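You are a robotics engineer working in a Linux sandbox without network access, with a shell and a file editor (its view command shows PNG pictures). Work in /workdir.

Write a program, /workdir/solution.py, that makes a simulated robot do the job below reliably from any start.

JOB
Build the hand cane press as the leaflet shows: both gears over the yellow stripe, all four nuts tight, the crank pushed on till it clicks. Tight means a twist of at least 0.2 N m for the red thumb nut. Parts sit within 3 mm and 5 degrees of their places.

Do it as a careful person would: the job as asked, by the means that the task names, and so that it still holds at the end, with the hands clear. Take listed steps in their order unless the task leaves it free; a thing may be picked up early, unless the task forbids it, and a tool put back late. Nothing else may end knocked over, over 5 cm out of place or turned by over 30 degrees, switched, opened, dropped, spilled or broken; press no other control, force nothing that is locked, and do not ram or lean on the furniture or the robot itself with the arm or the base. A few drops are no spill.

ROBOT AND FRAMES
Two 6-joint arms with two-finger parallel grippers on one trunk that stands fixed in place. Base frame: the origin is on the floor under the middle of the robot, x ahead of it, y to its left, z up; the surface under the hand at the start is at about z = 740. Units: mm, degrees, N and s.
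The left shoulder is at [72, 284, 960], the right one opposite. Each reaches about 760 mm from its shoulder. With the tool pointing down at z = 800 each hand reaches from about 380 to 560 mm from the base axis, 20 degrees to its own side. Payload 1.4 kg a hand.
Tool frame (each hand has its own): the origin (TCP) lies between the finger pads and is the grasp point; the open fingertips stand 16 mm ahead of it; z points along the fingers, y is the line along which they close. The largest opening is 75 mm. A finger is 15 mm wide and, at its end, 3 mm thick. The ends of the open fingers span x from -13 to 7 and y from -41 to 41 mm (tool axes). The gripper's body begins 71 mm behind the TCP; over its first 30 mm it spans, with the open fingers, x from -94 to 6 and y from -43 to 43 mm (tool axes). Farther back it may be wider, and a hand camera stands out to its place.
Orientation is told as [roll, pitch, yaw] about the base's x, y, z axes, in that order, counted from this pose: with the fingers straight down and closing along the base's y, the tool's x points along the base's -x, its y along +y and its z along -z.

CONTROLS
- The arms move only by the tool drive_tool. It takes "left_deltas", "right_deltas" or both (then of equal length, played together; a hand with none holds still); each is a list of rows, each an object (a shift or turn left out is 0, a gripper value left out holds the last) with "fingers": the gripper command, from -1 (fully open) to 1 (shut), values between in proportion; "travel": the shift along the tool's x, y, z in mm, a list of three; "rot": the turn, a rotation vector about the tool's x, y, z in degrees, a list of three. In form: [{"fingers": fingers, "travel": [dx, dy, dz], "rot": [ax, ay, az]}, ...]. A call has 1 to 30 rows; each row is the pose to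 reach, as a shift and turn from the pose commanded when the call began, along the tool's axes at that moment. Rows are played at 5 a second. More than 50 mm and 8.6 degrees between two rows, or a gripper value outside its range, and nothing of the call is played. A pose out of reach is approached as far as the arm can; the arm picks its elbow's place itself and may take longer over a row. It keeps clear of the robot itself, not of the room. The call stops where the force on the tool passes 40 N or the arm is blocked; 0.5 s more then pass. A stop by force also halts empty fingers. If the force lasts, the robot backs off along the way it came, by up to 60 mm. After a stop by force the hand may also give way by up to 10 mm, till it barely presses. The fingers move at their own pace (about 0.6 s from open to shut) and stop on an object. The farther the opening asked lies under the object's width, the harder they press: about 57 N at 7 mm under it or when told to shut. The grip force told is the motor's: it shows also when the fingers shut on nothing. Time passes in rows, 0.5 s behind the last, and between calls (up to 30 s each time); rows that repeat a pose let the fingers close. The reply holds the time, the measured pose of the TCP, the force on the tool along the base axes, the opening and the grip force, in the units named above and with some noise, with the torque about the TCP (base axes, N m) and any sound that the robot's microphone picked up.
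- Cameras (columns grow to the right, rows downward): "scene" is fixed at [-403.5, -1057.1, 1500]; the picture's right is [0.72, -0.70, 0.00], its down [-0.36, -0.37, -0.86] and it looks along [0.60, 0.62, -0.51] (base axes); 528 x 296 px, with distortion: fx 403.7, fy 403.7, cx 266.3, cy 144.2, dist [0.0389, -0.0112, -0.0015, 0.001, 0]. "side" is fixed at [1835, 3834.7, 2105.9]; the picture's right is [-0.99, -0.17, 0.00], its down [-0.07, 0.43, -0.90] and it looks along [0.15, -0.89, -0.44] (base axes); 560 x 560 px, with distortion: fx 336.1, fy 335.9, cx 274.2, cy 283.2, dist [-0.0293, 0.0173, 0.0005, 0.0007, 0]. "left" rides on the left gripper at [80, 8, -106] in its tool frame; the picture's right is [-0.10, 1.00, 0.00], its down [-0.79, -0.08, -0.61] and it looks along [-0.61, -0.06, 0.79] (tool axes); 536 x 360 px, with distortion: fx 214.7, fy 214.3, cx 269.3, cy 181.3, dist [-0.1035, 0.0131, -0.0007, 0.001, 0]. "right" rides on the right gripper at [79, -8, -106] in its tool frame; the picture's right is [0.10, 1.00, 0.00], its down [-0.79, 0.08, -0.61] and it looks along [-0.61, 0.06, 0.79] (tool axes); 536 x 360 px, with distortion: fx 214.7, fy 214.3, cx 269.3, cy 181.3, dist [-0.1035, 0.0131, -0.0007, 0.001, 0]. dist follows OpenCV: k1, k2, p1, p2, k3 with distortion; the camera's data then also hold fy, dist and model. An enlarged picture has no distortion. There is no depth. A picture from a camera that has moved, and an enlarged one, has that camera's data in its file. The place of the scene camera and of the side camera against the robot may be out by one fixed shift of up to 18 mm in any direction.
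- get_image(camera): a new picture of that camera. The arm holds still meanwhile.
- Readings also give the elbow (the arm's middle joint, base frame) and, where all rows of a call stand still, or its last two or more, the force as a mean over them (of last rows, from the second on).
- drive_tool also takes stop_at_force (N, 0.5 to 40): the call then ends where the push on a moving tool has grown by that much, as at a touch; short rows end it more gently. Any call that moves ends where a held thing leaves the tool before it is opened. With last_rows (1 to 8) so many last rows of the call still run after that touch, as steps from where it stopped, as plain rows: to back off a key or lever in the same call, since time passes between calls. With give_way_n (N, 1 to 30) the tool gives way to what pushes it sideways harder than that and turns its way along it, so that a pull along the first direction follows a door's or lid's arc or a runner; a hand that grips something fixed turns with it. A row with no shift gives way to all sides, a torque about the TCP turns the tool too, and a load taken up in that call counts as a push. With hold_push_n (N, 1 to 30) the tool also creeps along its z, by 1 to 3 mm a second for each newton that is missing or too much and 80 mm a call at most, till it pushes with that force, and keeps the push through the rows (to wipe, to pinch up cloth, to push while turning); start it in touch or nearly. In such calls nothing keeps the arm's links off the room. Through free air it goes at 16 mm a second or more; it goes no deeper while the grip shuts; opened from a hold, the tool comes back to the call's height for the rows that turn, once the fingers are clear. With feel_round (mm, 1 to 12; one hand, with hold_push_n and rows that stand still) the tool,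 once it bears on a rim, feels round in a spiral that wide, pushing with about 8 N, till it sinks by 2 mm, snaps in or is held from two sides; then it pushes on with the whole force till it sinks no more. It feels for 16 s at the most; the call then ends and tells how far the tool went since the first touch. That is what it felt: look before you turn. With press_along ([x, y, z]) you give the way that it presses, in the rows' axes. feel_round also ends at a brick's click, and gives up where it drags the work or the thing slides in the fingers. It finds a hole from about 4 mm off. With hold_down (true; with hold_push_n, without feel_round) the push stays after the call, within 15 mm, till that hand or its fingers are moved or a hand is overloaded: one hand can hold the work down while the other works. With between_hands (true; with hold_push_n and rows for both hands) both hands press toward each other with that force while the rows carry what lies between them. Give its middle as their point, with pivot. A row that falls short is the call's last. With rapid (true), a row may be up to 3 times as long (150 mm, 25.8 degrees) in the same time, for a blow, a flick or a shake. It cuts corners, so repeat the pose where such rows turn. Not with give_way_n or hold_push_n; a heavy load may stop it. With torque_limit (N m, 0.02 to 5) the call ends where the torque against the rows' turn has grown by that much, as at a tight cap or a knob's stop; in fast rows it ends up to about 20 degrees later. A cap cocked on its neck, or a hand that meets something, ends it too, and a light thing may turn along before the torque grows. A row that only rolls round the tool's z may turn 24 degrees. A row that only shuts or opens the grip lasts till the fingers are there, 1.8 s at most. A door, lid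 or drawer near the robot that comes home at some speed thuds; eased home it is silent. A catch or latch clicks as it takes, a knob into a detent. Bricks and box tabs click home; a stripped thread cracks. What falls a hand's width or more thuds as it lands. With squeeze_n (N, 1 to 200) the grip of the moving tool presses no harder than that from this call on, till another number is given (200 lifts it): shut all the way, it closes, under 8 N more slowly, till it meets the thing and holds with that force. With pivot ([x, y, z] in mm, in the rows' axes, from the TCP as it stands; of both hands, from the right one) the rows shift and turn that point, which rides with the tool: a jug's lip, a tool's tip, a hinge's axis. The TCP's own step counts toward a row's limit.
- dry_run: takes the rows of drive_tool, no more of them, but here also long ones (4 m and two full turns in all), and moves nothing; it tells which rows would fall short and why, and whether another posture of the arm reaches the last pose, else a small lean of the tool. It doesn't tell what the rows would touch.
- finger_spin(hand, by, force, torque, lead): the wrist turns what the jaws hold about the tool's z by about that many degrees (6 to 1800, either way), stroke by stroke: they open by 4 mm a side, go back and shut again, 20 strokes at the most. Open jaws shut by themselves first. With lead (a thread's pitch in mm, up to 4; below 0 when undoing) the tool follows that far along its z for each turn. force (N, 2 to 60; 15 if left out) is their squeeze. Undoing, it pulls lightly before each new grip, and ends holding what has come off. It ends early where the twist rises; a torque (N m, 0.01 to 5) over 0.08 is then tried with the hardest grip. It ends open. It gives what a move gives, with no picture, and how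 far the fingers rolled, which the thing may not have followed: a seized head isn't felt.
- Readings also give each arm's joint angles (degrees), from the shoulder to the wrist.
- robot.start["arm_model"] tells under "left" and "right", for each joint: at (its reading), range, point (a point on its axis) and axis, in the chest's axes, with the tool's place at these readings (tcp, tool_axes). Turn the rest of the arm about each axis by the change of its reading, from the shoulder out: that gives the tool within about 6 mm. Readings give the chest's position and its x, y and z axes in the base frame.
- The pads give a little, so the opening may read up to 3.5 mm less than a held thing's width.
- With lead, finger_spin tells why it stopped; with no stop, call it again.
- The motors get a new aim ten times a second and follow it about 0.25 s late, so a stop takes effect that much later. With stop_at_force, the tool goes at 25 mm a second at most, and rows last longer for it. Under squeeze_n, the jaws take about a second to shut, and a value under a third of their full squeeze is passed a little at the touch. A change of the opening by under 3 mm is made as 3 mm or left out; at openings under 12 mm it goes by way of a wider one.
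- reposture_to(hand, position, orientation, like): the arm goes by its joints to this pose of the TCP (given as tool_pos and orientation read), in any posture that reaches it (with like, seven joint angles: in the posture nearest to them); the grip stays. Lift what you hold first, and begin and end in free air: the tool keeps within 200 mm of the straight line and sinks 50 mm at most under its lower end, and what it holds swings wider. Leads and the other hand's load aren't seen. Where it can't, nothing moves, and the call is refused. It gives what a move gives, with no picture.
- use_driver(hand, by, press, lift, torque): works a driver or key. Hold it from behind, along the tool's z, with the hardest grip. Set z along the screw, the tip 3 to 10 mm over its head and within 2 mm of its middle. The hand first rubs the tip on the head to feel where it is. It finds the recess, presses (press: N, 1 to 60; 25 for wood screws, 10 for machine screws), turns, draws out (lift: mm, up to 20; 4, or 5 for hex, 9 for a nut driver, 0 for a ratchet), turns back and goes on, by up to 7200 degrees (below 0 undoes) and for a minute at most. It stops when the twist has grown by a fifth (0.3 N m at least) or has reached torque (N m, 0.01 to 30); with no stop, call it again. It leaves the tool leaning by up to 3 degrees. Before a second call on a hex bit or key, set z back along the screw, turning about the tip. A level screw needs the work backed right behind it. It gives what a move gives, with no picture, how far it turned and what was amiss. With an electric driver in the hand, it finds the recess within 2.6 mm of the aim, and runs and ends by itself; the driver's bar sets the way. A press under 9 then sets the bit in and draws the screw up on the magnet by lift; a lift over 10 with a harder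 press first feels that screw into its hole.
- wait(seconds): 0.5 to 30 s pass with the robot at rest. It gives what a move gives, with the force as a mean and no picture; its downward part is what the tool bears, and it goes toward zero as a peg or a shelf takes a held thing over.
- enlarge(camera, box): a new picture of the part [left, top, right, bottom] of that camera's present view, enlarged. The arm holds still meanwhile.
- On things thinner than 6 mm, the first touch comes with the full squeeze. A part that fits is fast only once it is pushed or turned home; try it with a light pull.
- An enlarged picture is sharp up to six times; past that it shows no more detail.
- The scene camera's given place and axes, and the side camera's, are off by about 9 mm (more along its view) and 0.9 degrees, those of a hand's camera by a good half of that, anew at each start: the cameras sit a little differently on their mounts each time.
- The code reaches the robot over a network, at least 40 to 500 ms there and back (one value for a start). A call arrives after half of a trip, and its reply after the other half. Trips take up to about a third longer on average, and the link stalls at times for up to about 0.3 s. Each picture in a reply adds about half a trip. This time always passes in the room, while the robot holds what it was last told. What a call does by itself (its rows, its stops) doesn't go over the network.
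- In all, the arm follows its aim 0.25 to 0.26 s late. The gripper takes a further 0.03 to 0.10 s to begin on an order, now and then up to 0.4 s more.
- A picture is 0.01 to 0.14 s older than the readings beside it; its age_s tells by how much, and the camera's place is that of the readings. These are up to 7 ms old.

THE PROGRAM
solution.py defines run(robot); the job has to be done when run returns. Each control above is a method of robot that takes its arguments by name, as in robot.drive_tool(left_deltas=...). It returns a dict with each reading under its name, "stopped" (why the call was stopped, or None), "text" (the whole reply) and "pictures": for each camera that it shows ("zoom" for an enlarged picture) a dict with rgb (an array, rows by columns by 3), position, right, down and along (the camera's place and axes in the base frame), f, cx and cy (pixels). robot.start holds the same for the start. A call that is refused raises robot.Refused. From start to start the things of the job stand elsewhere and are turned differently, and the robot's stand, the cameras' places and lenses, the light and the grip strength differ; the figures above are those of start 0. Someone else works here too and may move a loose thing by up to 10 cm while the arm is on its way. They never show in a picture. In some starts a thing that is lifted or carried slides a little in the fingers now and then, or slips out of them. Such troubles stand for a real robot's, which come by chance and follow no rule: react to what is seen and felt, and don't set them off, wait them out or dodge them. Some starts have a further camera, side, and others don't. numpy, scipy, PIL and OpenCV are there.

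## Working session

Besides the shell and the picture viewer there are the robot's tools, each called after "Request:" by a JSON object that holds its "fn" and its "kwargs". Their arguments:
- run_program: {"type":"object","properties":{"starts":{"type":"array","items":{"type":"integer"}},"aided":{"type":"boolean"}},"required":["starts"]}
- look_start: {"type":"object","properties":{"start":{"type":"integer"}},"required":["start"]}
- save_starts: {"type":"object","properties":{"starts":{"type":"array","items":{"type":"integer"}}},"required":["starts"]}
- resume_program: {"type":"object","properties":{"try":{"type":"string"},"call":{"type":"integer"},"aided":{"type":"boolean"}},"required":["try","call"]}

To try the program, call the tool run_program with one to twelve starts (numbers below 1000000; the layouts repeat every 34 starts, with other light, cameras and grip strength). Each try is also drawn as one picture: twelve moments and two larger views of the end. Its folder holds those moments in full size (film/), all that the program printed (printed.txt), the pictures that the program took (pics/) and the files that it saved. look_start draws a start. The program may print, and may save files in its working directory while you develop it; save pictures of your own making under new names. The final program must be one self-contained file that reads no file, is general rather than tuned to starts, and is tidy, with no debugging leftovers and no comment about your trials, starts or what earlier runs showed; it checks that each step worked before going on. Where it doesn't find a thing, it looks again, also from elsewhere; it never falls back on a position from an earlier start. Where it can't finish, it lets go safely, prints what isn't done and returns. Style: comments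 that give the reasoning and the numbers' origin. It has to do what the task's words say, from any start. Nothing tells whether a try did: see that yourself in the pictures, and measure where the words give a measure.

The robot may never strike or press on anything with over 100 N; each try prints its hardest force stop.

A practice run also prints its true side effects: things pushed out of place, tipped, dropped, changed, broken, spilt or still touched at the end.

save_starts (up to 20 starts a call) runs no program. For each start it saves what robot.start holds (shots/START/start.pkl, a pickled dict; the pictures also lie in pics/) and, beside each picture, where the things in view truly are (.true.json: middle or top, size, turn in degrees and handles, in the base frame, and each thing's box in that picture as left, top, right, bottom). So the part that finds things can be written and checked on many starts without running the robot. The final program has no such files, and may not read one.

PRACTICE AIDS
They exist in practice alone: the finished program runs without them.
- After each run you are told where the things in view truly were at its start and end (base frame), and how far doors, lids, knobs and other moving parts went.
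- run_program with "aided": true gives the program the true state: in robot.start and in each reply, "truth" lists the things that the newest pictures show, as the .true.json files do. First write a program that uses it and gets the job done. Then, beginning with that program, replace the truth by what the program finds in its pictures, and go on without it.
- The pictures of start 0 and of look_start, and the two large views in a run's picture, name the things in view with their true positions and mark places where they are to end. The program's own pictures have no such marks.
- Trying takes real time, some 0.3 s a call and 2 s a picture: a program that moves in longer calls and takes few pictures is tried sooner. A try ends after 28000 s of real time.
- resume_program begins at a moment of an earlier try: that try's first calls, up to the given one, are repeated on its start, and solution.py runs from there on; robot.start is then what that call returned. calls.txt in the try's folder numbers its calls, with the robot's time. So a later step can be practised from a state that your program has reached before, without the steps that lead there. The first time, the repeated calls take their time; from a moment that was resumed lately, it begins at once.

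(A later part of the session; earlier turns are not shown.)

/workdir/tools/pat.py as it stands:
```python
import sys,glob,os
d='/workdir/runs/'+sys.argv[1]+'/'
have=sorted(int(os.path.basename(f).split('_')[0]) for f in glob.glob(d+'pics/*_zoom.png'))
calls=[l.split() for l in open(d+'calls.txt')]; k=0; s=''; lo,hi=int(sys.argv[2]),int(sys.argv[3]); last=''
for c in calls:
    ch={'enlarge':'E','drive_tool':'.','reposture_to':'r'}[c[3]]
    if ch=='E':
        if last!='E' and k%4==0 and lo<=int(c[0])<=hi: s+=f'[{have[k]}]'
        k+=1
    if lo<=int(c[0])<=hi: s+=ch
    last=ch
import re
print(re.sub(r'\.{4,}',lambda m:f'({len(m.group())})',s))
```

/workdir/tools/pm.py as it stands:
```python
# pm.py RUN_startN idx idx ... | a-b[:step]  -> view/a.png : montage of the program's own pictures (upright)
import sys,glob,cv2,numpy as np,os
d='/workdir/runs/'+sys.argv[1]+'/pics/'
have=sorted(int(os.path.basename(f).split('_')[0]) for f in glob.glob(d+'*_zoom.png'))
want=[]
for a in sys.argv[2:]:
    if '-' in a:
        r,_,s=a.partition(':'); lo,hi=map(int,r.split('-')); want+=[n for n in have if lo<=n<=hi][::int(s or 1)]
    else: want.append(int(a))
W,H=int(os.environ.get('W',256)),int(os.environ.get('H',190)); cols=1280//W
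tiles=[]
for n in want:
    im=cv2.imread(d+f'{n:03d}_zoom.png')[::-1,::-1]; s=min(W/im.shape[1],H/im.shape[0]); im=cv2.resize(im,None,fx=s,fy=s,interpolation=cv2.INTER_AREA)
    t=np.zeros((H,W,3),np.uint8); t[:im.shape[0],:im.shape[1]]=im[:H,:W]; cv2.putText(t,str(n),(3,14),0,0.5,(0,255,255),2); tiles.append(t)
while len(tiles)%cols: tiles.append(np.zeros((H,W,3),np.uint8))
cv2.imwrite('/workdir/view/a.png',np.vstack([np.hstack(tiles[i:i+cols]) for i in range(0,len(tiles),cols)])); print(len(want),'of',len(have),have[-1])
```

Request:
{"fn": "run_program", "kwargs": {"starts": [102,103,105,107,110,111,113,89,90,93,94,96]}}

```text
start 102: the program ran to its end; ended at 943 s after 581 calls; force stops 0; side effects: none; picture: runs/041_start102/film.png
truly, at the start (base frame, mm): short-shafted roller middle [718.0, -128.0, 780.0], turned -168.0 degrees; hand press frame middle [532.0, -334.0, 831.0], turned -135.0 degrees; long-shafted roller middle [786.0, -189.0, 780.0], turned -170.0 degrees; juice pan middle [683.0, -36.0, 761.0], turned -124.0 degrees; pulp strainer middle [608.0, -147.0, 758.0], turned -124.0 degrees; feed plate middle [647.0, 59.0, 760.0], turned 49.0 degrees; brass bearing block middle [319.0, -374.0, 762.0], turned 40.0 degrees; white spacer block middle [383.0, -400.0, 775.0], turned 70.0 degrees; black top block middle [293.0, -307.0, 761.0], turned 178.0 degrees; clamp bridge middle [448.0, -491.0, 755.0], turned -135.0 degrees; brass bearing block middle [225.0, -596.0, 757.0], turned -109.0 degrees; white spacer block middle [337.0, -485.0, 775.0], turned -135.0 degrees; black top block middle [231.0, -379.0, 761.0], turned -135.0 degrees; clamp bridge middle [395.0, -544.0, 755.0], turned -135.0 degrees; red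 thumb nut middle [369.0, -333.0, 752.0], turned 134.0 degrees; red thumb nut middle [209.0, -433.0, 756.0], turned -171.0 degrees
truly, at the end (base frame, mm): short-shafted roller middle [718.0, -128.0, 780.0], turned -175.0 degrees; hand press frame middle [439.0, -248.0, 831.0], turned -137.0 degrees; long-shafted roller middle [786.0, -189.0, 780.0], turned -178.0 degrees; juice pan middle [443.0, -250.0, 771.0], turned -137.0 degrees; pulp strainer middle [608.0, -147.0, 758.0], turned -124.0 degrees; feed plate middle [647.0, 59.0, 760.0], turned 49.0 degrees; brass bearing block middle [319.0, -374.0, 762.0], turned 40.0 degrees; white spacer block middle [383.0, -400.0, 775.0], turned 70.0 degrees; black top block middle [293.0, -307.0, 761.0], turned 178.0 degrees; clamp bridge middle [448.0, -491.0, 755.0], turned -135.0 degrees; brass bearing block middle [225.0, -596.0, 757.0], turned -109.0 degrees; white spacer block middle [337.0, -485.0, 775.0], turned -135.0 degrees; black top block middle [231.0, -379.0, 761.0], turned -135.0 degrees; clamp bridge middle [395.0, -544.0, 755.0], turned -135.0 degrees; red thumb nut middle [489.0, -14.0, 752.0], turned -138.0 degrees; red thumb nut middle [302.0, -634.0, 756.0], turned 34.0 degrees
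Stopped, as no pan could be taken up. Not done: pan, strainer, brass block, brass block, short roller, white block, white block, long roller, black block, black block, bridge, bridge, nut, nut, nut, nut, feed plate, crank.

start 103: the program ran to its end; ended at 2305 s after 1451 calls; force stops 0; side effects: none; picture: runs/041_start103/film.png
truly, at the start (base frame, mm): short-shafted roller middle [599.0, 307.0, 780.0], turned -110.0 degrees; hand press frame middle [613.0, 40.0, 831.0], turned -90.0 degrees; long-shafted roller middle [690.0, 313.0, 780.0], turned -113.0 degrees; juice pan middle [420.0, 380.0, 761.0], turned 0.0 degrees; pulp strainer middle [536.0, 214.0, 758.0], turned -78.0 degrees; feed plate middle [447.0, 267.0, 760.0], turned -78.0 degrees; brass bearing block middle [467.0, -116.0, 762.0], turned 163.0 degrees; white spacer block middle [530.0, -131.0, 775.0], turned -8.0 degrees; black top block middle [431.0, -130.0, 761.0], turned -90.0 degrees; clamp bridge middle [664.0, -130.0, 755.0], turned -90.0 degrees; brass bearing block middle [525.0, -271.0, 762.0], turned 9.0 degrees; white spacer block middle [570.0, -401.0, 753.0], turned 157.0 degrees; black top block middle [415.0, -189.0, 761.0], turned 50.0 degrees; clamp bridge middle [613.0, -211.0, 755.0], turned -4.0 degrees; red thumb nut middle [407.0, -278.0, 756.0], turned -156.0 degrees; red thumb nut middle [489.0, -267.0, 756.0], turned -90.0 degrees
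truly, at the end (base frame, mm): short-shafted roller middle [436.0, 49.0, 812.0], turned -179.0 degrees; hand press frame middle [436.0, 40.0, 831.0], turned -89.0 degrees; long-shafted roller middle [435.0, 38.0, 866.0], turned -179.0 degrees; juice pan middle [435.0, 40.0, 768.0], turned -88.0 degrees; pulp strainer middle [434.0, 40.0, 769.0], turned -89.0 degrees; feed plate middle [376.0, 40.0, 840.0], turned -89.0 degrees; brass bearing block middle [434.0, 104.0, 799.0], turned 91.0 degrees; white spacer block middle [437.0, -24.0, 840.0], turned -89.0 degrees; black top block middle [435.0, 105.0, 880.0], turned -89.0 degrees; clamp bridge middle [437.0, -25.0, 901.0], turned -89.0 degrees; brass bearing block middle [437.0, -23.0, 799.0], turned -89.0 degrees; white spacer block middle [434.0, 105.0, 840.0], turned -89.0 degrees; black top block middle [437.0, -24.0, 880.0], turned 91.0 degrees; clamp bridge middle [435.0, 103.0, 901.0], turned -89.0 degrees; red thumb nut middle [464.0, 105.0, 916.0], turned -74.0 degrees; red thumb nut middle [404.0, 104.0, 916.0], turned 155.0 degrees

start 105: the program ran to its end; ended at 899 s after 583 calls; force stops 0; side effects: none; picture: runs/041_start105/film.png
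truly, at the start (base frame, mm): short-shafted roller middle [599.0, 407.0, 780.0], turned -124.0 degrees; hand press frame middle [598.0, 139.0, 831.0], turned -89.0 degrees; long-shafted roller middle [690.0, 413.0, 780.0], turned -127.0 degrees; juice pan middle [508.0, 445.0, 761.0], turned -78.0 degrees; pulp strainer middle [536.0, 314.0, 758.0], turned -78.0 degrees; feed plate middle [398.0, 396.0, 757.0], turned -71.0 degrees; brass bearing block middle [475.0, -5.0, 762.0], turned -157.0 degrees; white spacer block middle [663.0, -237.0, 775.0], turned -83.0 degrees; black top block middle [426.0, -45.0, 761.0], turned 167.0 degrees; clamp bridge middle [664.0, -30.0, 755.0], turned -90.0 degrees; brass bearing block middle [528.0, -122.0, 762.0], turned -144.0 degrees; white spacer block middle [518.0, -177.0, 775.0], turned 87.0 degrees; black top block middle [439.0, -199.0, 761.0], turned 84.0 degrees; clamp bridge middle [632.0, -116.0, 755.0], turned 103.0 degrees; red thumb nut middle [524.0, -19.0, 756.0], turned 58.0 degrees; red thumb nut middle [465.0, -248.0, 752.0], turned 2.0 degrees
truly, at the end (base frame, mm): short-shafted roller middle [436.0, 147.0, 812.0], turned -175.0 degrees; hand press frame middle [437.0, 141.0, 831.0], turned -85.0 degrees; long-shafted roller middle [437.0, 135.0, 866.0], turned -175.0 degrees; juice pan middle [436.0, 141.0, 768.0], turned -85.0 degrees; pulp strainer middle [438.0, 141.0, 769.0], turned -85.0 degrees; feed plate middle [397.0, 398.0, 757.0], turned -71.0 degrees; brass bearing block middle [432.0, 205.0, 799.0], turned -85.0 degrees; white spacer block middle [432.0, 205.0, 840.0], turned 95.0 degrees; black top block middle [432.0, 204.0, 880.0], turned 93.0 degrees; clamp bridge middle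 [490.0, -72.0, 759.0], turned 94.0 degrees; brass bearing block middle [442.0, 76.0, 799.0], turned -85.0 degrees; white spacer block middle [443.0, 76.0, 840.0], turned 95.0 degrees; black top block middle [442.0, 76.0, 880.0], turned 95.0 degrees; clamp bridge middle [443.0, 78.0, 901.0], turned 95.0 degrees; red thumb nut middle [534.0, 318.0, 756.0], turned -15.0 degrees; red thumb nut middle [465.0, -248.0, 752.0], turned 1.0 degrees
Stopped, as no bridge could be taken up. Not done: bridge, nut, nut, nut, nut, feed plate, crank.

start 107: the program ran to its end; ended at 2180 s after 1395 calls; force stops 0; side effects: none; picture: runs/041_start107/film.png
truly, at the start (base frame, mm): short-shafted roller middle [599.0, 307.0, 780.0], turned -122.0 degrees; hand press frame middle [606.0, 38.0, 831.0], turned -91.0 degrees; long-shafted roller middle [690.0, 313.0, 780.0], turned -125.0 degrees; juice pan middle [508.0, 345.0, 761.0], turned -78.0 degrees; pulp strainer middle [536.0, 214.0, 758.0], turned -78.0 degrees; feed plate middle [393.0, 283.0, 757.0], turned 88.0 degrees; brass bearing block middle [399.0, -268.0, 762.0], turned -94.0 degrees; white spacer block middle [549.0, -102.0, 775.0], turned -118.0 degrees; black top block middle [470.0, -78.0, 758.0], turned 150.0 degrees; clamp bridge middle [664.0, -130.0, 755.0], turned -90.0 degrees; brass bearing block middle [534.0, -231.0, 762.0], turned 68.0 degrees; white spacer block middle [510.0, -156.0, 775.0], turned 64.0 degrees; black top block middle [473.0, -241.0, 761.0], turned 21.0 degrees; clamp bridge middle [643.0, -247.0, 755.0], turned 85.0 degrees; red thumb nut middle [405.0, -161.0, 756.0], turned 85.0 degrees; red thumb nut middle [706.0, -355.0, 752.0], turned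 12.0 degrees
truly, at the end (base frame, mm): short-shafted roller middle [439.0, 50.0, 812.0], turned 180.0 degrees; hand press frame middle [439.0, 42.0, 831.0], turned -90.0 degrees; long-shafted roller middle [439.0, 39.0, 866.0], turned 180.0 degrees; juice pan middle [440.0, 42.0, 768.0], turned -90.0 degrees; pulp strainer middle [438.0, 43.0, 769.0], turned -90.0 degrees; feed plate middle [379.0, 43.0, 840.0], turned 90.0 degrees; brass bearing block middle [439.0, 106.0, 799.0], turned -90.0 degrees; white spacer block middle [438.0, -22.0, 840.0], turned -90.0 degrees; black top block middle [439.0, 106.0, 880.0], turned 90.0 degrees; clamp bridge middle [439.0, 105.0, 901.0], turned -90.0 degrees; brass bearing block middle [439.0, -23.0, 799.0], turned 90.0 degrees; white spacer block middle [439.0, 106.0, 840.0], turned 90.0 degrees; black top block middle [439.0, -22.0, 880.0], turned 89.0 degrees; clamp bridge middle [438.0, -23.0, 901.0], turned 89.0 degrees; red thumb nut middle [469.0, -22.0, 916.0], turned -29.0 degrees; red thumb nut middle [469.0, 106.0, 916.0], turned 29.0 degrees

start 110: the program ran to its end; ended at 2337 s after 1377 calls; force stops 0; side effects: none; picture: runs/041_start110/film.png
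truly, at the start (base frame, mm): short-shafted roller middle [599.0, 307.0, 780.0], turned -120.0 degrees; hand press frame middle [613.0, 40.0, 831.0], turned -90.0 degrees; long-shafted roller middle [690.0, 313.0, 780.0], turned -122.0 degrees; juice pan middle [478.0, 376.0, 761.0], turned 86.0 degrees; pulp strainer middle [536.0, 214.0, 758.0], turned -78.0 degrees; feed plate middle [405.0, 278.0, 757.0], turned -77.0 degrees; brass bearing block middle [467.0, -121.0, 762.0], turned 25.0 degrees; white spacer block middle [581.0, -130.0, 775.0], turned -90.0 degrees; black top block middle [406.0, -140.0, 761.0], turned 43.0 degrees; clamp bridge middle [625.0, -127.0, 755.0], turned 22.0 degrees; brass bearing block middle [512.0, -225.0, 762.0], turned -168.0 degrees; white spacer block middle [512.0, -281.0, 775.0], turned 1.0 degrees; black top block middle [454.0, -185.0, 761.0], turned -153.0 degrees; clamp bridge middle [664.0, -205.0, 755.0], turned -90.0 degrees; red thumb nut middle [463.0, -338.0, 756.0], turned -179.0 degrees; red thumb nut middle [408.0, -247.0, 756.0], turned -44.0 degrees
truly, at the end (base frame, mm): short-shafted roller middle [436.0, 49.0, 812.0], turned -179.0 degrees; hand press frame middle [436.0, 41.0, 831.0], turned -89.0 degrees; long-shafted roller middle [437.0, 38.0, 866.0], turned -179.0 degrees; juice pan middle [436.0, 43.0, 768.0], turned 91.0 degrees; pulp strainer middle [436.0, 43.0, 769.0], turned -89.0 degrees; feed plate middle [377.0, 40.0, 840.0], turned -89.0 degrees; brass bearing block middle [435.0, 105.0, 799.0], turned -89.0 degrees; white spacer block middle [437.0, -23.0, 840.0], turned -89.0 degrees; black top block middle [438.0, -23.0, 880.0], turned 90.0 degrees; clamp bridge middle [435.0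, 104.0, 901.0], turned 90.0 degrees; brass bearing block middle [437.0, -23.0, 799.0], turned 91.0 degrees; white spacer block middle [436.0, 106.0, 840.0], turned -89.0 degrees; black top block middle [435.0, 105.0, 880.0], turned -89.0 degrees; clamp bridge middle [436.0, -24.0, 901.0], turned -90.0 degrees; red thumb nut middle [407.0, -23.0, 916.0], turned 130.0 degrees; red thumb nut middle [406.0, 105.0, 916.0], turned -156.0 degrees

start 111: the program ran to its end; ended at 2717 s after 1424 calls; force stops 0; side effects: none; picture: runs/041_start111/film.png
truly, at the start (base frame, mm): short-shafted roller middle [599.0, 307.0, 780.0], turned -121.0 degrees; hand press frame middle [613.0, 40.0, 831.0], turned -90.0 degrees; long-shafted roller middle [690.0, 313.0, 780.0], turned -124.0 degrees; juice pan middle [508.0, 345.0, 761.0], turned -78.0 degrees; pulp strainer middle [536.0, 214.0, 758.0], turned -78.0 degrees; feed plate middle [392.0, 324.0, 758.0], turned -103.0 degrees; brass bearing block middle [476.0, -146.0, 762.0], turned -105.0 degrees; white spacer block middle [473.0, -88.0, 771.0], turned -178.0 degrees; black top block middle [431.0, -130.0, 761.0], turned -90.0 degrees; clamp bridge middle [664.0, -130.0, 755.0], turned -90.0 degrees; brass bearing block middle [506.0, -205.0, 762.0], turned -90.0 degrees; white spacer block middle [485.0, -391.0, 753.0], turned 58.0 degrees; black top block middle [463.0, -256.0, 761.0], turned 153.0 degrees; clamp bridge middle [664.0, -205.0, 755.0], turned -90.0 degrees; red thumb nut middle [416.0, -194.0, 756.0], turned 94.0 degrees; red thumb nut middle [446.0, -81.0, 751.0], turned 67.0 degrees
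truly, at the end (base frame, mm): short-shafted roller middle [453.0, 48.0, 812.0], turned -179.0 degrees; hand press frame middle [453.0, 41.0, 831.0], turned -89.0 degrees; long-shafted roller middle [453.0, 38.0, 866.0], turned -179.0 degrees; juice pan middle [452.0, 40.0, 768.0], turned -89.0 degrees; pulp strainer middle [450.0, 40.0, 769.0], turned -89.0 degrees; feed plate middle [394.0, 41.0, 840.0], turned 91.0 degrees; brass bearing block middle [452.0, 105.0, 799.0], turned -89.0 degrees; white spacer block middle [454.0, -23.0, 840.0], turned 91.0 degrees; black top block middle [452.0, 105.0, 880.0], turned -89.0 degrees; clamp bridge middle [452.0, 104.0, 901.0], turned -89.0 degrees; brass bearing block middle [454.0, -23.0, 799.0], turned -89.0 degrees; white spacer block middle [452.0, 105.0, 840.0], turned 91.0 degrees; black top block middle [454.0, -23.0, 880.0], turned 91.0 degrees; clamp bridge middle [453.0, -24.0, 901.0], turned -89.0 degrees; red thumb nut middle [484.0, -23.0, 916.0], turned -144.0 degrees; red thumb nut middle [422.0, 104.0, 916.0], turned -66.0 degrees

start 113: the program ran to its end; ended at 1903 s after 1173 calls; force stops 0; side effects: none; picture: runs/041_start113/film.png
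truly, at the start (base frame, mm): short-shafted roller middle [499.0, 457.0, 780.0], turned -112.0 degrees; hand press frame middle [497.0, 181.0, 831.0], turned -89.0 degrees; long-shafted roller middle [590.0, 463.0, 780.0], turned -114.0 degrees; juice pan middle [342.0, 529.0, 761.0], turned -177.0 degrees; pulp strainer middle [436.0, 364.0, 758.0], turned -78.0 degrees; feed plate middle [327.0, 424.0, 760.0], turned -170.0 degrees; brass bearing block middle [395.0, 28.0, 762.0], turned 38.0 degrees; white spacer block middle [481.0, 20.0, 775.0], turned -90.0 degrees; black top block middle [320.0, 51.0, 761.0], turned 171.0 degrees; clamp bridge middle [564.0, 20.0, 755.0], turned -90.0 degrees; brass bearing block middle [485.0, -186.0, 762.0], turned -87.0 degrees; white spacer block middle [548.0, -18.0, 775.0], turned -90.0 degrees; black top block middle [342.0, -34.0, 761.0], turned -134.0 degrees; clamp bridge middle [564.0, -55.0, 755.0], turned -90.0 degrees; red thumb nut middle [310.0, -121.0, 756.0], turned 156.0 degrees; red thumb nut middle [389.0, -117.0, 756.0], turned -90.0 degrees
truly, at the end (base frame, mm): short-shafted roller middle [445.0, 191.0, 812.0], turned -176.0 degrees; hand press frame middle [445.0, 183.0, 831.0], turned -86.0 degrees; long-shafted roller middle [445.0, 180.0, 866.0], turned -176.0 degrees; juice pan middle [444.0, 182.0, 768.0], turned 94.0 degrees; pulp strainer middle [445.0, 181.0, 769.0], turned -85.0 degrees; feed plate middle [385.0, 179.0, 840.0], turned -85.0 degrees; brass bearing block middle [450.0, 119.0, 799.0], turned 94.0 degrees; white spacer block middle [450.0, 118.0, 840.0], turned -86.0 degrees; black top block middle [450.0, 118.0, 880.0], turned -85.0 degrees; clamp bridge middle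 [449.0, 120.0, 901.0], turned -86.0 degrees; brass bearing block middle [440.0, 246.0, 799.0], turned 94.0 degrees; black top block middle [440.0, 247.0, 880.0], turned -86.0 degrees; clamp bridge middle [439.0, 246.0, 901.0], turned -86.0 degrees; red thumb nut middle [410.0, 244.0, 916.0], turned 114.0 degrees; red thumb nut middle [470.0, 249.0, 916.0], turned 143.0 degrees; red thumb nut middle [480.0, 121.0, 916.0], turned -96.0 degrees

start 89: the program ran to its end; ended at 2235 s after 1202 calls; force stops 0; side effects: none; picture: runs/041_start89/film.png
truly, at the start (base frame, mm): short-shafted roller middle [480.0, 466.0, 780.0], turned -120.0 degrees; hand press frame middle [513.0, 190.0, 831.0], turned -90.0 degrees; long-shafted roller middle [570.0, 477.0, 780.0], turned -123.0 degrees; juice pan middle [300.0, 431.0, 761.0], turned -63.0 degrees; pulp strainer middle [420.0, 371.0, 758.0], turned -76.0 degrees; feed plate middle [425.0, 591.0, 757.0], turned -177.0 degrees; brass bearing block middle [311.0, -105.0, 762.0], turned -44.0 degrees; white spacer block middle [584.0, -236.0, 753.0], turned 130.0 degrees; black top block middle [331.0, 20.0, 761.0], turned -90.0 degrees; clamp bridge middle [492.0, 25.0, 755.0], turned 64.0 degrees; brass bearing block middle [406.0, -55.0, 762.0], turned -90.0 degrees; white spacer block middle [481.0, -55.0, 775.0], turned -90.0 degrees; black top block middle [325.0, -166.0, 761.0], turned 88.0 degrees; clamp bridge middle [564.0, -55.0, 755.0], turned -90.0 degrees; red thumb nut middle [360.0, 68.0, 751.0], turned 0.0 degrees; red thumb nut middle [329.0, -35.0, 756.0], turned 115.0 degrees
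truly, at the end (base frame, mm): short-shafted roller middle [446.0, 200.0, 812.0], turned -176.0 degrees; hand press frame middle [447.0, 193.0, 831.0], turned -86.0 degrees; long-shafted roller middle [447.0, 190.0, 866.0], turned -175.0 degrees; juice pan middle [446.0, 193.0, 768.0], turned -86.0 degrees; pulp strainer middle [445.0, 193.0, 769.0], turned -86.0 degrees; feed plate middle [389.0, 188.0, 840.0], turned 95.0 degrees; brass bearing block middle [452.0, 130.0, 799.0], turned 94.0 degrees; white spacer block middle [452.0, 129.0, 840.0], turned 95.0 degrees; black top block middle [452.0, 129.0, 880.0], turned -85.0 degrees; clamp bridge middle [451.0, 129.0, 901.0], turned 94.0 degrees; brass bearing block middle [442.0, 257.0, 799.0], turned -85.0 degrees; white spacer block middle [441.0, 257.0, 840.0], turned -85.0 degrees; black top block middle [441.0, 257.0, 880.0], turned 95.0 degrees; clamp bridge middle [441.0, 257.0, 901.0], turned -86.0 degrees; red thumb nut middle [422.0, 127.0, 916.0], turned 8.0 degrees; red thumb nut middle [412.0, 255.0, 916.0], turned 168.0 degrees

start 90: the program ran to its end; ended at 2470 s after 1457 calls; force stops 0; side effects: none; picture: runs/041_start90/film.png
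truly, at the start (base frame, mm): short-shafted roller middle [549.0, 357.0, 780.0], turned -110.0 degrees; hand press frame middle [584.0, 77.0, 831.0], turned -89.0 degrees; long-shafted roller middle [640.0, 363.0, 780.0], turned -113.0 degrees; juice pan middle [363.0, 417.0, 761.0], turned -158.0 degrees; pulp strainer middle [486.0, 264.0, 758.0], turned -78.0 degrees; feed plate middle [397.0, 317.0, 760.0], turned -78.0 degrees; brass bearing block middle [456.0, -80.0, 762.0], turned -90.0 degrees; white spacer block middle [500.0, -78.0, 775.0], turned 19.0 degrees; black top block middle [355.0, -91.0, 761.0], turned 136.0 degrees; clamp bridge middle [614.0, -80.0, 755.0], turned -90.0 degrees; brass bearing block middle [456.0, -155.0, 762.0], turned -90.0 degrees; white spacer block middle [487.0, -295.0, 771.0], turned -178.0 degrees; black top block middle [381.0, -155.0, 761.0], turned -90.0 degrees; clamp bridge middle [614.0, -155.0, 755.0], turned -90.0 degrees; red thumb nut middle [448.0, -30.0, 751.0], turned 139.0 degrees; red thumb nut middle [329.0, -264.0, 752.0], turned -179.0 degrees
truly, at the end (base frame, mm): short-shafted roller middle [438.0, 81.0, 812.0], turned -177.0 degrees; hand press frame middle [438.0, 75.0, 831.0], turned -87.0 degrees; long-shafted roller middle [438.0, 72.0, 866.0], turned -177.0 degrees; juice pan middle [438.0, 73.0, 768.0], turned 93.0 degrees; pulp strainer middle [438.0, 73.0, 769.0], turned -87.0 degrees; feed plate middle [379.0, 72.0, 840.0], turned -87.0 degrees; brass bearing block middle [442.0, 10.0, 799.0], turned -87.0 degrees; white spacer block middle [435.0, 139.0, 840.0], turned -87.0 degrees; black top block middle [435.0, 139.0, 880.0], turned 93.0 degrees; clamp bridge middle [435.0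, 139.0, 901.0], turned -88.0 degrees; brass bearing block middle [435.0, 139.0, 799.0], turned -87.0 degrees; white spacer block middle [441.0, 10.0, 840.0], turned -87.0 degrees; black top block middle [442.0, 10.0, 880.0], turned -87.0 degrees; clamp bridge middle [441.0, 11.0, 901.0], turned -87.0 degrees; red thumb nut middle [465.0, 140.0, 916.0], turned -116.0 degrees; red thumb nut middle [405.0, 137.0, 916.0], turned -28.0 degrees

start 93: the program ran to its end; ended at 2375 s after 1241 calls; force stops 0; side effects: none; picture: runs/041_start93/film.png
truly, at the start (base frame, mm): short-shafted roller middle [549.0, 407.0, 780.0], turned -111.0 degrees; hand press frame middle [581.0, 132.0, 831.0], turned -90.0 degrees; long-shafted roller middle [640.0, 413.0, 780.0], turned -113.0 degrees; juice pan middle [377.0, 486.0, 761.0], turned -24.0 degrees; pulp strainer middle [486.0, 314.0, 758.0], turned -78.0 degrees; feed plate middle [397.0, 367.0, 760.0], turned -78.0 degrees; brass bearing block middle [456.0, -30.0, 762.0], turned -90.0 degrees; white spacer block middle [501.0, -12.0, 775.0], turned -42.0 degrees; black top block middle [401.0, 21.0, 758.0], turned 145.0 degrees; clamp bridge middle [614.0, -30.0, 755.0], turned -90.0 degrees; brass bearing block middle [456.0, -105.0, 762.0], turned -90.0 degrees; white spacer block middle [513.0, -271.0, 753.0], turned -30.0 degrees; black top block middle [381.0, -105.0, 761.0], turned -90.0 degrees; clamp bridge middle [518.0, -100.0, 755.0], turned -79.0 degrees; red thumb nut middle [360.0, -155.0, 756.0], turned 57.0 degrees; red thumb nut middle [439.0, -167.0, 756.0], turned -90.0 degrees
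truly, at the end (base frame, mm): short-shafted roller middle [434.0, 145.0, 812.0], turned -175.0 degrees; hand press frame middle [435.0, 137.0, 831.0], turned -85.0 degrees; long-shafted roller middle [435.0, 134.0, 866.0], turned -175.0 degrees; juice pan middle [435.0, 137.0, 768.0], turned -84.0 degrees; pulp strainer middle [433.0, 137.0, 769.0], turned -84.0 degrees; feed plate middle [376.0, 132.0, 840.0], turned -84.0 degrees; brass bearing block middle [429.0, 201.0, 799.0], turned -85.0 degrees; white spacer block middle [440.0, 73.0, 840.0], turned -85.0 degrees; black top block middle [440.0, 74.0, 880.0], turned 95.0 degrees; clamp bridge middle [428.0, 201.0, 901.0], turned -85.0 degrees; brass bearing block middle [441.0, 74.0, 799.0], turned -85.0 degrees; white spacer block middle [428.0, 201.0, 840.0], turned 95.0 degrees; black top block middle [428.0, 201.0, 880.0], turned -85.0 degrees; clamp bridge middle [440.0, 72.0, 901.0], turned -85.0 degrees; red thumb nut middle [471.0, 76.0, 916.0], turned 104.0 degrees; red thumb nut middle [399.0, 198.0, 916.0], turned -39.0 degrees

start 94: the program ran to its end; ended at 2172 s after 1354 calls; force stops 0; side effects: none; picture: runs/041_start94/film.png
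truly, at the start (base frame, mm): short-shafted roller middle [543.0, 306.0, 780.0], turned -119.0 degrees; hand press frame middle [565.0, 33.0, 831.0], turned -88.0 degrees; long-shafted roller middle [634.0, 311.0, 780.0], turned -122.0 degrees; juice pan middle [453.0, 345.0, 761.0], turned -79.0 degrees; pulp strainer middle [478.0, 214.0, 758.0], turned -79.0 degrees; feed plate middle [390.0, 268.0, 760.0], turned -79.0 degrees; brass bearing block middle [456.0, -130.0, 762.0], turned -90.0 degrees; white spacer block middle [497.0, -113.0, 775.0], turned 18.0 degrees; black top block middle [370.0, -169.0, 761.0], turned 90.0 degrees; clamp bridge middle [614.0, -130.0, 755.0], turned -90.0 degrees; brass bearing block middle [445.0, -267.0, 762.0], turned 123.0 degrees; white spacer block middle [451.0, -191.0, 775.0], turned -69.0 degrees; black top block middle [367.0, -226.0, 761.0], turned 165.0 degrees; clamp bridge middle [539.0, -291.0, 755.0], turned -160.0 degrees; red thumb nut middle [356.0, -336.0, 756.0], turned -7.0 degrees; red thumb nut middle [361.0, -94.0, 756.0], turned -4.0 degrees
truly, at the end (base frame, mm): short-shafted roller middle [425.0, 35.0, 812.0], turned -177.0 degrees; hand press frame middle [426.0, 27.0, 831.0], turned -87.0 degrees; long-shafted roller middle [426.0, 24.0, 866.0], turned -177.0 degrees; juice pan middle [426.0, 27.0, 768.0], turned 93.0 degrees; pulp strainer middle [425.0, 27.0, 769.0], turned -87.0 degrees; feed plate middle [367.0, 24.0, 840.0], turned -87.0 degrees; brass bearing block middle [422.0, 91.0, 799.0], turned -87.0 degrees; black top block middle [429.0, -37.0, 880.0], turned 93.0 degrees; clamp bridge middle [422.0, 90.0, 901.0], turned -87.0 degrees; brass bearing block middle [429.0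, -37.0, 799.0], turned 93.0 degrees; white spacer block middle [429.0, -37.0, 840.0], turned -87.0 degrees; black top block middle [422.0, 91.0, 880.0], turned -87.0 degrees; clamp bridge middle [430.0, -37.0, 901.0], turned -87.0 degrees; red thumb nut middle [399.0, -39.0, 916.0], turned -97.0 degrees; red thumb nut middle [393.0, 89.0, 916.0], turned -53.0 degrees; red thumb nut middle [453.0, 92.0, 916.0], turned -145.0 degrees

start 96: the program ran to its end; ended at 1983 s after 1225 calls; force stops 0; side effects: none; picture: runs/041_start96/film.png
truly, at the start (base frame, mm): short-shafted roller middle [549.0, 457.0, 780.0], turned -110.0 degrees; hand press frame middle [563.0, 190.0, 831.0], turned -90.0 degrees; long-shafted roller middle [640.0, 463.0, 780.0], turned -113.0 degrees; juice pan middle [372.0, 538.0, 761.0], turned 26.0 degrees; pulp strainer middle [486.0, 364.0, 758.0], turned -78.0 degrees; feed plate middle [397.0, 417.0, 760.0], turned -78.0 degrees; brass bearing block middle [364.0, 32.0, 762.0], turned -1.0 degrees; white spacer block middle [531.0, 20.0, 775.0], turned -90.0 degrees; black top block middle [439.0, 84.0, 753.0], turned -110.0 degrees; clamp bridge middle [614.0, 20.0, 755.0], turned -90.0 degrees; brass bearing block middle [477.0, -107.0, 762.0], turned -127.0 degrees; white spacer block middle [480.0, -40.0, 775.0], turned -97.0 degrees; black top block middle [381.0, -55.0, 761.0], turned -90.0 degrees; clamp bridge middle [614.0, -55.0, 755.0], turned -90.0 degrees; red thumb nut middle [365.0, -144.0, 756.0], turned 57.0 degrees; red thumb nut middle [427.0, -41.0, 756.0], turned -87.0 degrees
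truly, at the end (base frame, mm): short-shafted roller middle [447.0, 199.0, 812.0], turned -177.0 degrees; hand press frame middle [447.0, 191.0, 831.0], turned -87.0 degrees; long-shafted roller middle [447.0, 188.0, 866.0], turned -177.0 degrees; juice pan middle [446.0, 191.0, 768.0], turned -87.0 degrees; pulp strainer middle [445.0, 191.0, 769.0], turned -87.0 degrees; feed plate middle [388.0, 188.0, 840.0], turned -86.0 degrees; brass bearing block middle [451.0, 127.0, 799.0], turned 94.0 degrees; white spacer block middle [451.0, 127.0, 840.0], turned -87.0 degrees; black top block middle [443.0, 256.0, 880.0], turned 93.0 degrees; clamp bridge middle [450.0, 128.0, 901.0], turned -87.0 degrees; brass bearing block middle [444.0, 256.0, 799.0], turned -87.0 degrees; white spacer block middle [444.0, 256.0, 840.0], turned -87.0 degrees; black top block middle [451.0, 128.0, 880.0], turned -87.0 degrees; clamp bridge middle [443.0, 255.0, 901.0], turned -87.0 degrees; red thumb nut middle [481.0, 129.0, 916.0], turned 104.0 degrees; red thumb nut middle [421.0, 126.0, 916.0], turned -64.0 degrees
```

```bash
cd /workdir; cmp solution.py /tmp/solution_041.py && echo same; sed -n 40,64p src/70_kinds.py; python3 tools/pat.py 041_start102 0 99999; echo; python3 tools/pat.py 041_start105 0 99999; W=213 H=150 python3 tools/pm.py 041_start102 110-420
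```

```text
same
            self.tilted = self.distinct(turns, 6 if slim else 15)
        return self.tilted

    def lowest(self, R):
        """The height of its lowest point above its origin, for a turn or a stack of them."""
        return (R[..., 2, :] @ self.shape.corners.T).min(-1)


PAN = Kind('pan', 1, 0.6, pan_shape(), 'grey', 0.73, HALF_TURN, [UP, Y_AXIS])
STRAINER = Kind('strainer', 1, 0.5, strainer_shape(), 'grey', 0.74, HALF_TURN, [UP], False)
BRASS = Kind('brass block', 2, 1.7, block_shape(13.8, 1, 0), 'brass', 0.68, HALF_TURN, [UP, -UP, X_AXIS, Y_AXIS])
WHITE = Kind('white block', 2, 0.5, block_shape(26.8, 1, 1), 'white', 0.69, ANY_SIDE_UP, [UP, X_AXIS, Y_AXIS])
BLACK = Kind('black block', 2, 0.3, block_shape(12.8, 0, 1), 'dark', 0.72, HALF_TURN, [UP, -UP, X_AXIS, Y_AXIS])
SHORT = Kind('short roller', 1, 5.0, roller_shape(78), 'grey or dark', 0.6, all_round('x'), [UP], False)
LONG = Kind('long roller', 1, 5.3, roller_shape(103), 'grey or dark', 0.6, all_round('x'), [UP], False)
BRIDGE = Kind('bridge', 2, 0.7, bridge_shape(), 'grey', 0.74, ANY_SIDE_UP, [UP, X_AXIS], False)
NUT = Kind('nut', 4, 0.2, nut_shape(), 'red', 0.72, all_round('z'), [UP, -UP, X_AXIS])
FEED = Kind('feed plate', 1, 0.3, feed_shape(), 'yellow', 0.62, HALF_TURN, [UP, -UP, Y_AXIS])
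CRANK = Kind('crank', 1, 1.0, crank_shape(), 'green or red', 0.58, [np.eye(4)], [X_AXIS, Y_AXIS, -Y_AXIS])
# How many to look for, the plainest to see first. Both rollers are sought as short ones and told apart later.
SOUGHT = {kind: kind.count + (kind is SHORT) for kind in (FEED, CRANK, NUT, BRASS, SHORT, PAN, STRAINER, WHITE, BRIDGE, BLACK)}
ROLLERS, BLOCKS, PLATES = (SHORT, LONG), (BRASS, WHITE, BLACK), (PAN, STRAINER, BRIDGE, FEED)
FRAME = frame_shape()


rr.[4]EE..EE..[14]E.E.E.E.[24]E..E.E.E.[35]E.E.E..E..[48]E..E.E.E.[59]E.E.E.EE(4)E.E(6)rrE.[90]E(5)E.E..E.[105]E.E..E(20)E.[136]E..E.E.EE(4)E.E(6)E(4)[167]E.EE.EE(7)EE(6)EE(8)EE(4)rr.EE(8)EE(6)EE(6)EE..EE(7)EE..EE..EE..EE(8)EE(8)EE..EE(8)EE(6)EE(6)EE(7)EE(6)EE(6)EE(7)E.[357]E(6)E(4)E.EE.EE(10)EE(9)EE(7)EE(7)EE(8)EE.EE.EE.EE.E.[443]E.E.E..E.[453]E..E..E..E.[464]E.E.E.E.[473]E..E.E..E..[484]E..E..E..E.[496]E.E.E.E.[504]E..E.E..E..[516]E..E..E..E.[527]E.E.E.E.[536]E..E.E..E..[547]E..E..E..E.[559]E.E.E.E.[567]E..E.E..E..[579]E..E..E..E.[590]E.E.E.E.[598]E..E.E..E..[610]E..E..E..E.[621]E.E.E.E.[630]E..

rr.[4]EE..EE..[14]E.E.E.E.[24]E..E.E.E.[35]E.E.E.E.[45]E.E.E..E.[56]E.E.E.E..[67]EE(6)E.E(6)[88]E..E(23)E.E..[125]E.E..EE(4)[138]E.EE.EE(10)EE(6)EE(10)EE.EE(4)E.EE.[194]EE..EE(13)[215]EE...EE(9)[233]EE..EE(4)[243]E.EE.EE(13)EE.EE..EE(4)E.[281]EE.EE(12)[299]EE.E(5)E.[311]EE.EE(11)[328]EE(7)EE..[342]EE(4)E.EE.EE(10)EE(17)EE.EE.EE(4)E.[401]E(7)EE(4)E.[418]EE.EE(14)[438]EE.EE.[444]E(4)E.EE.[454]EE(6)EE(7)[472]EE..EE(4)[482]E.EE.EE(8)EE(8)EE..E(4)E.EE.EE(11)EE..EE(4)E.[549]EE.EE..[556]EE(10)EE.[572]E(4)E..E(7)EE.EE(7)E.[603]E(7)E.E.E.[617]E.E.E.E.[626]E.E.E.E..
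73 of 189 630
```

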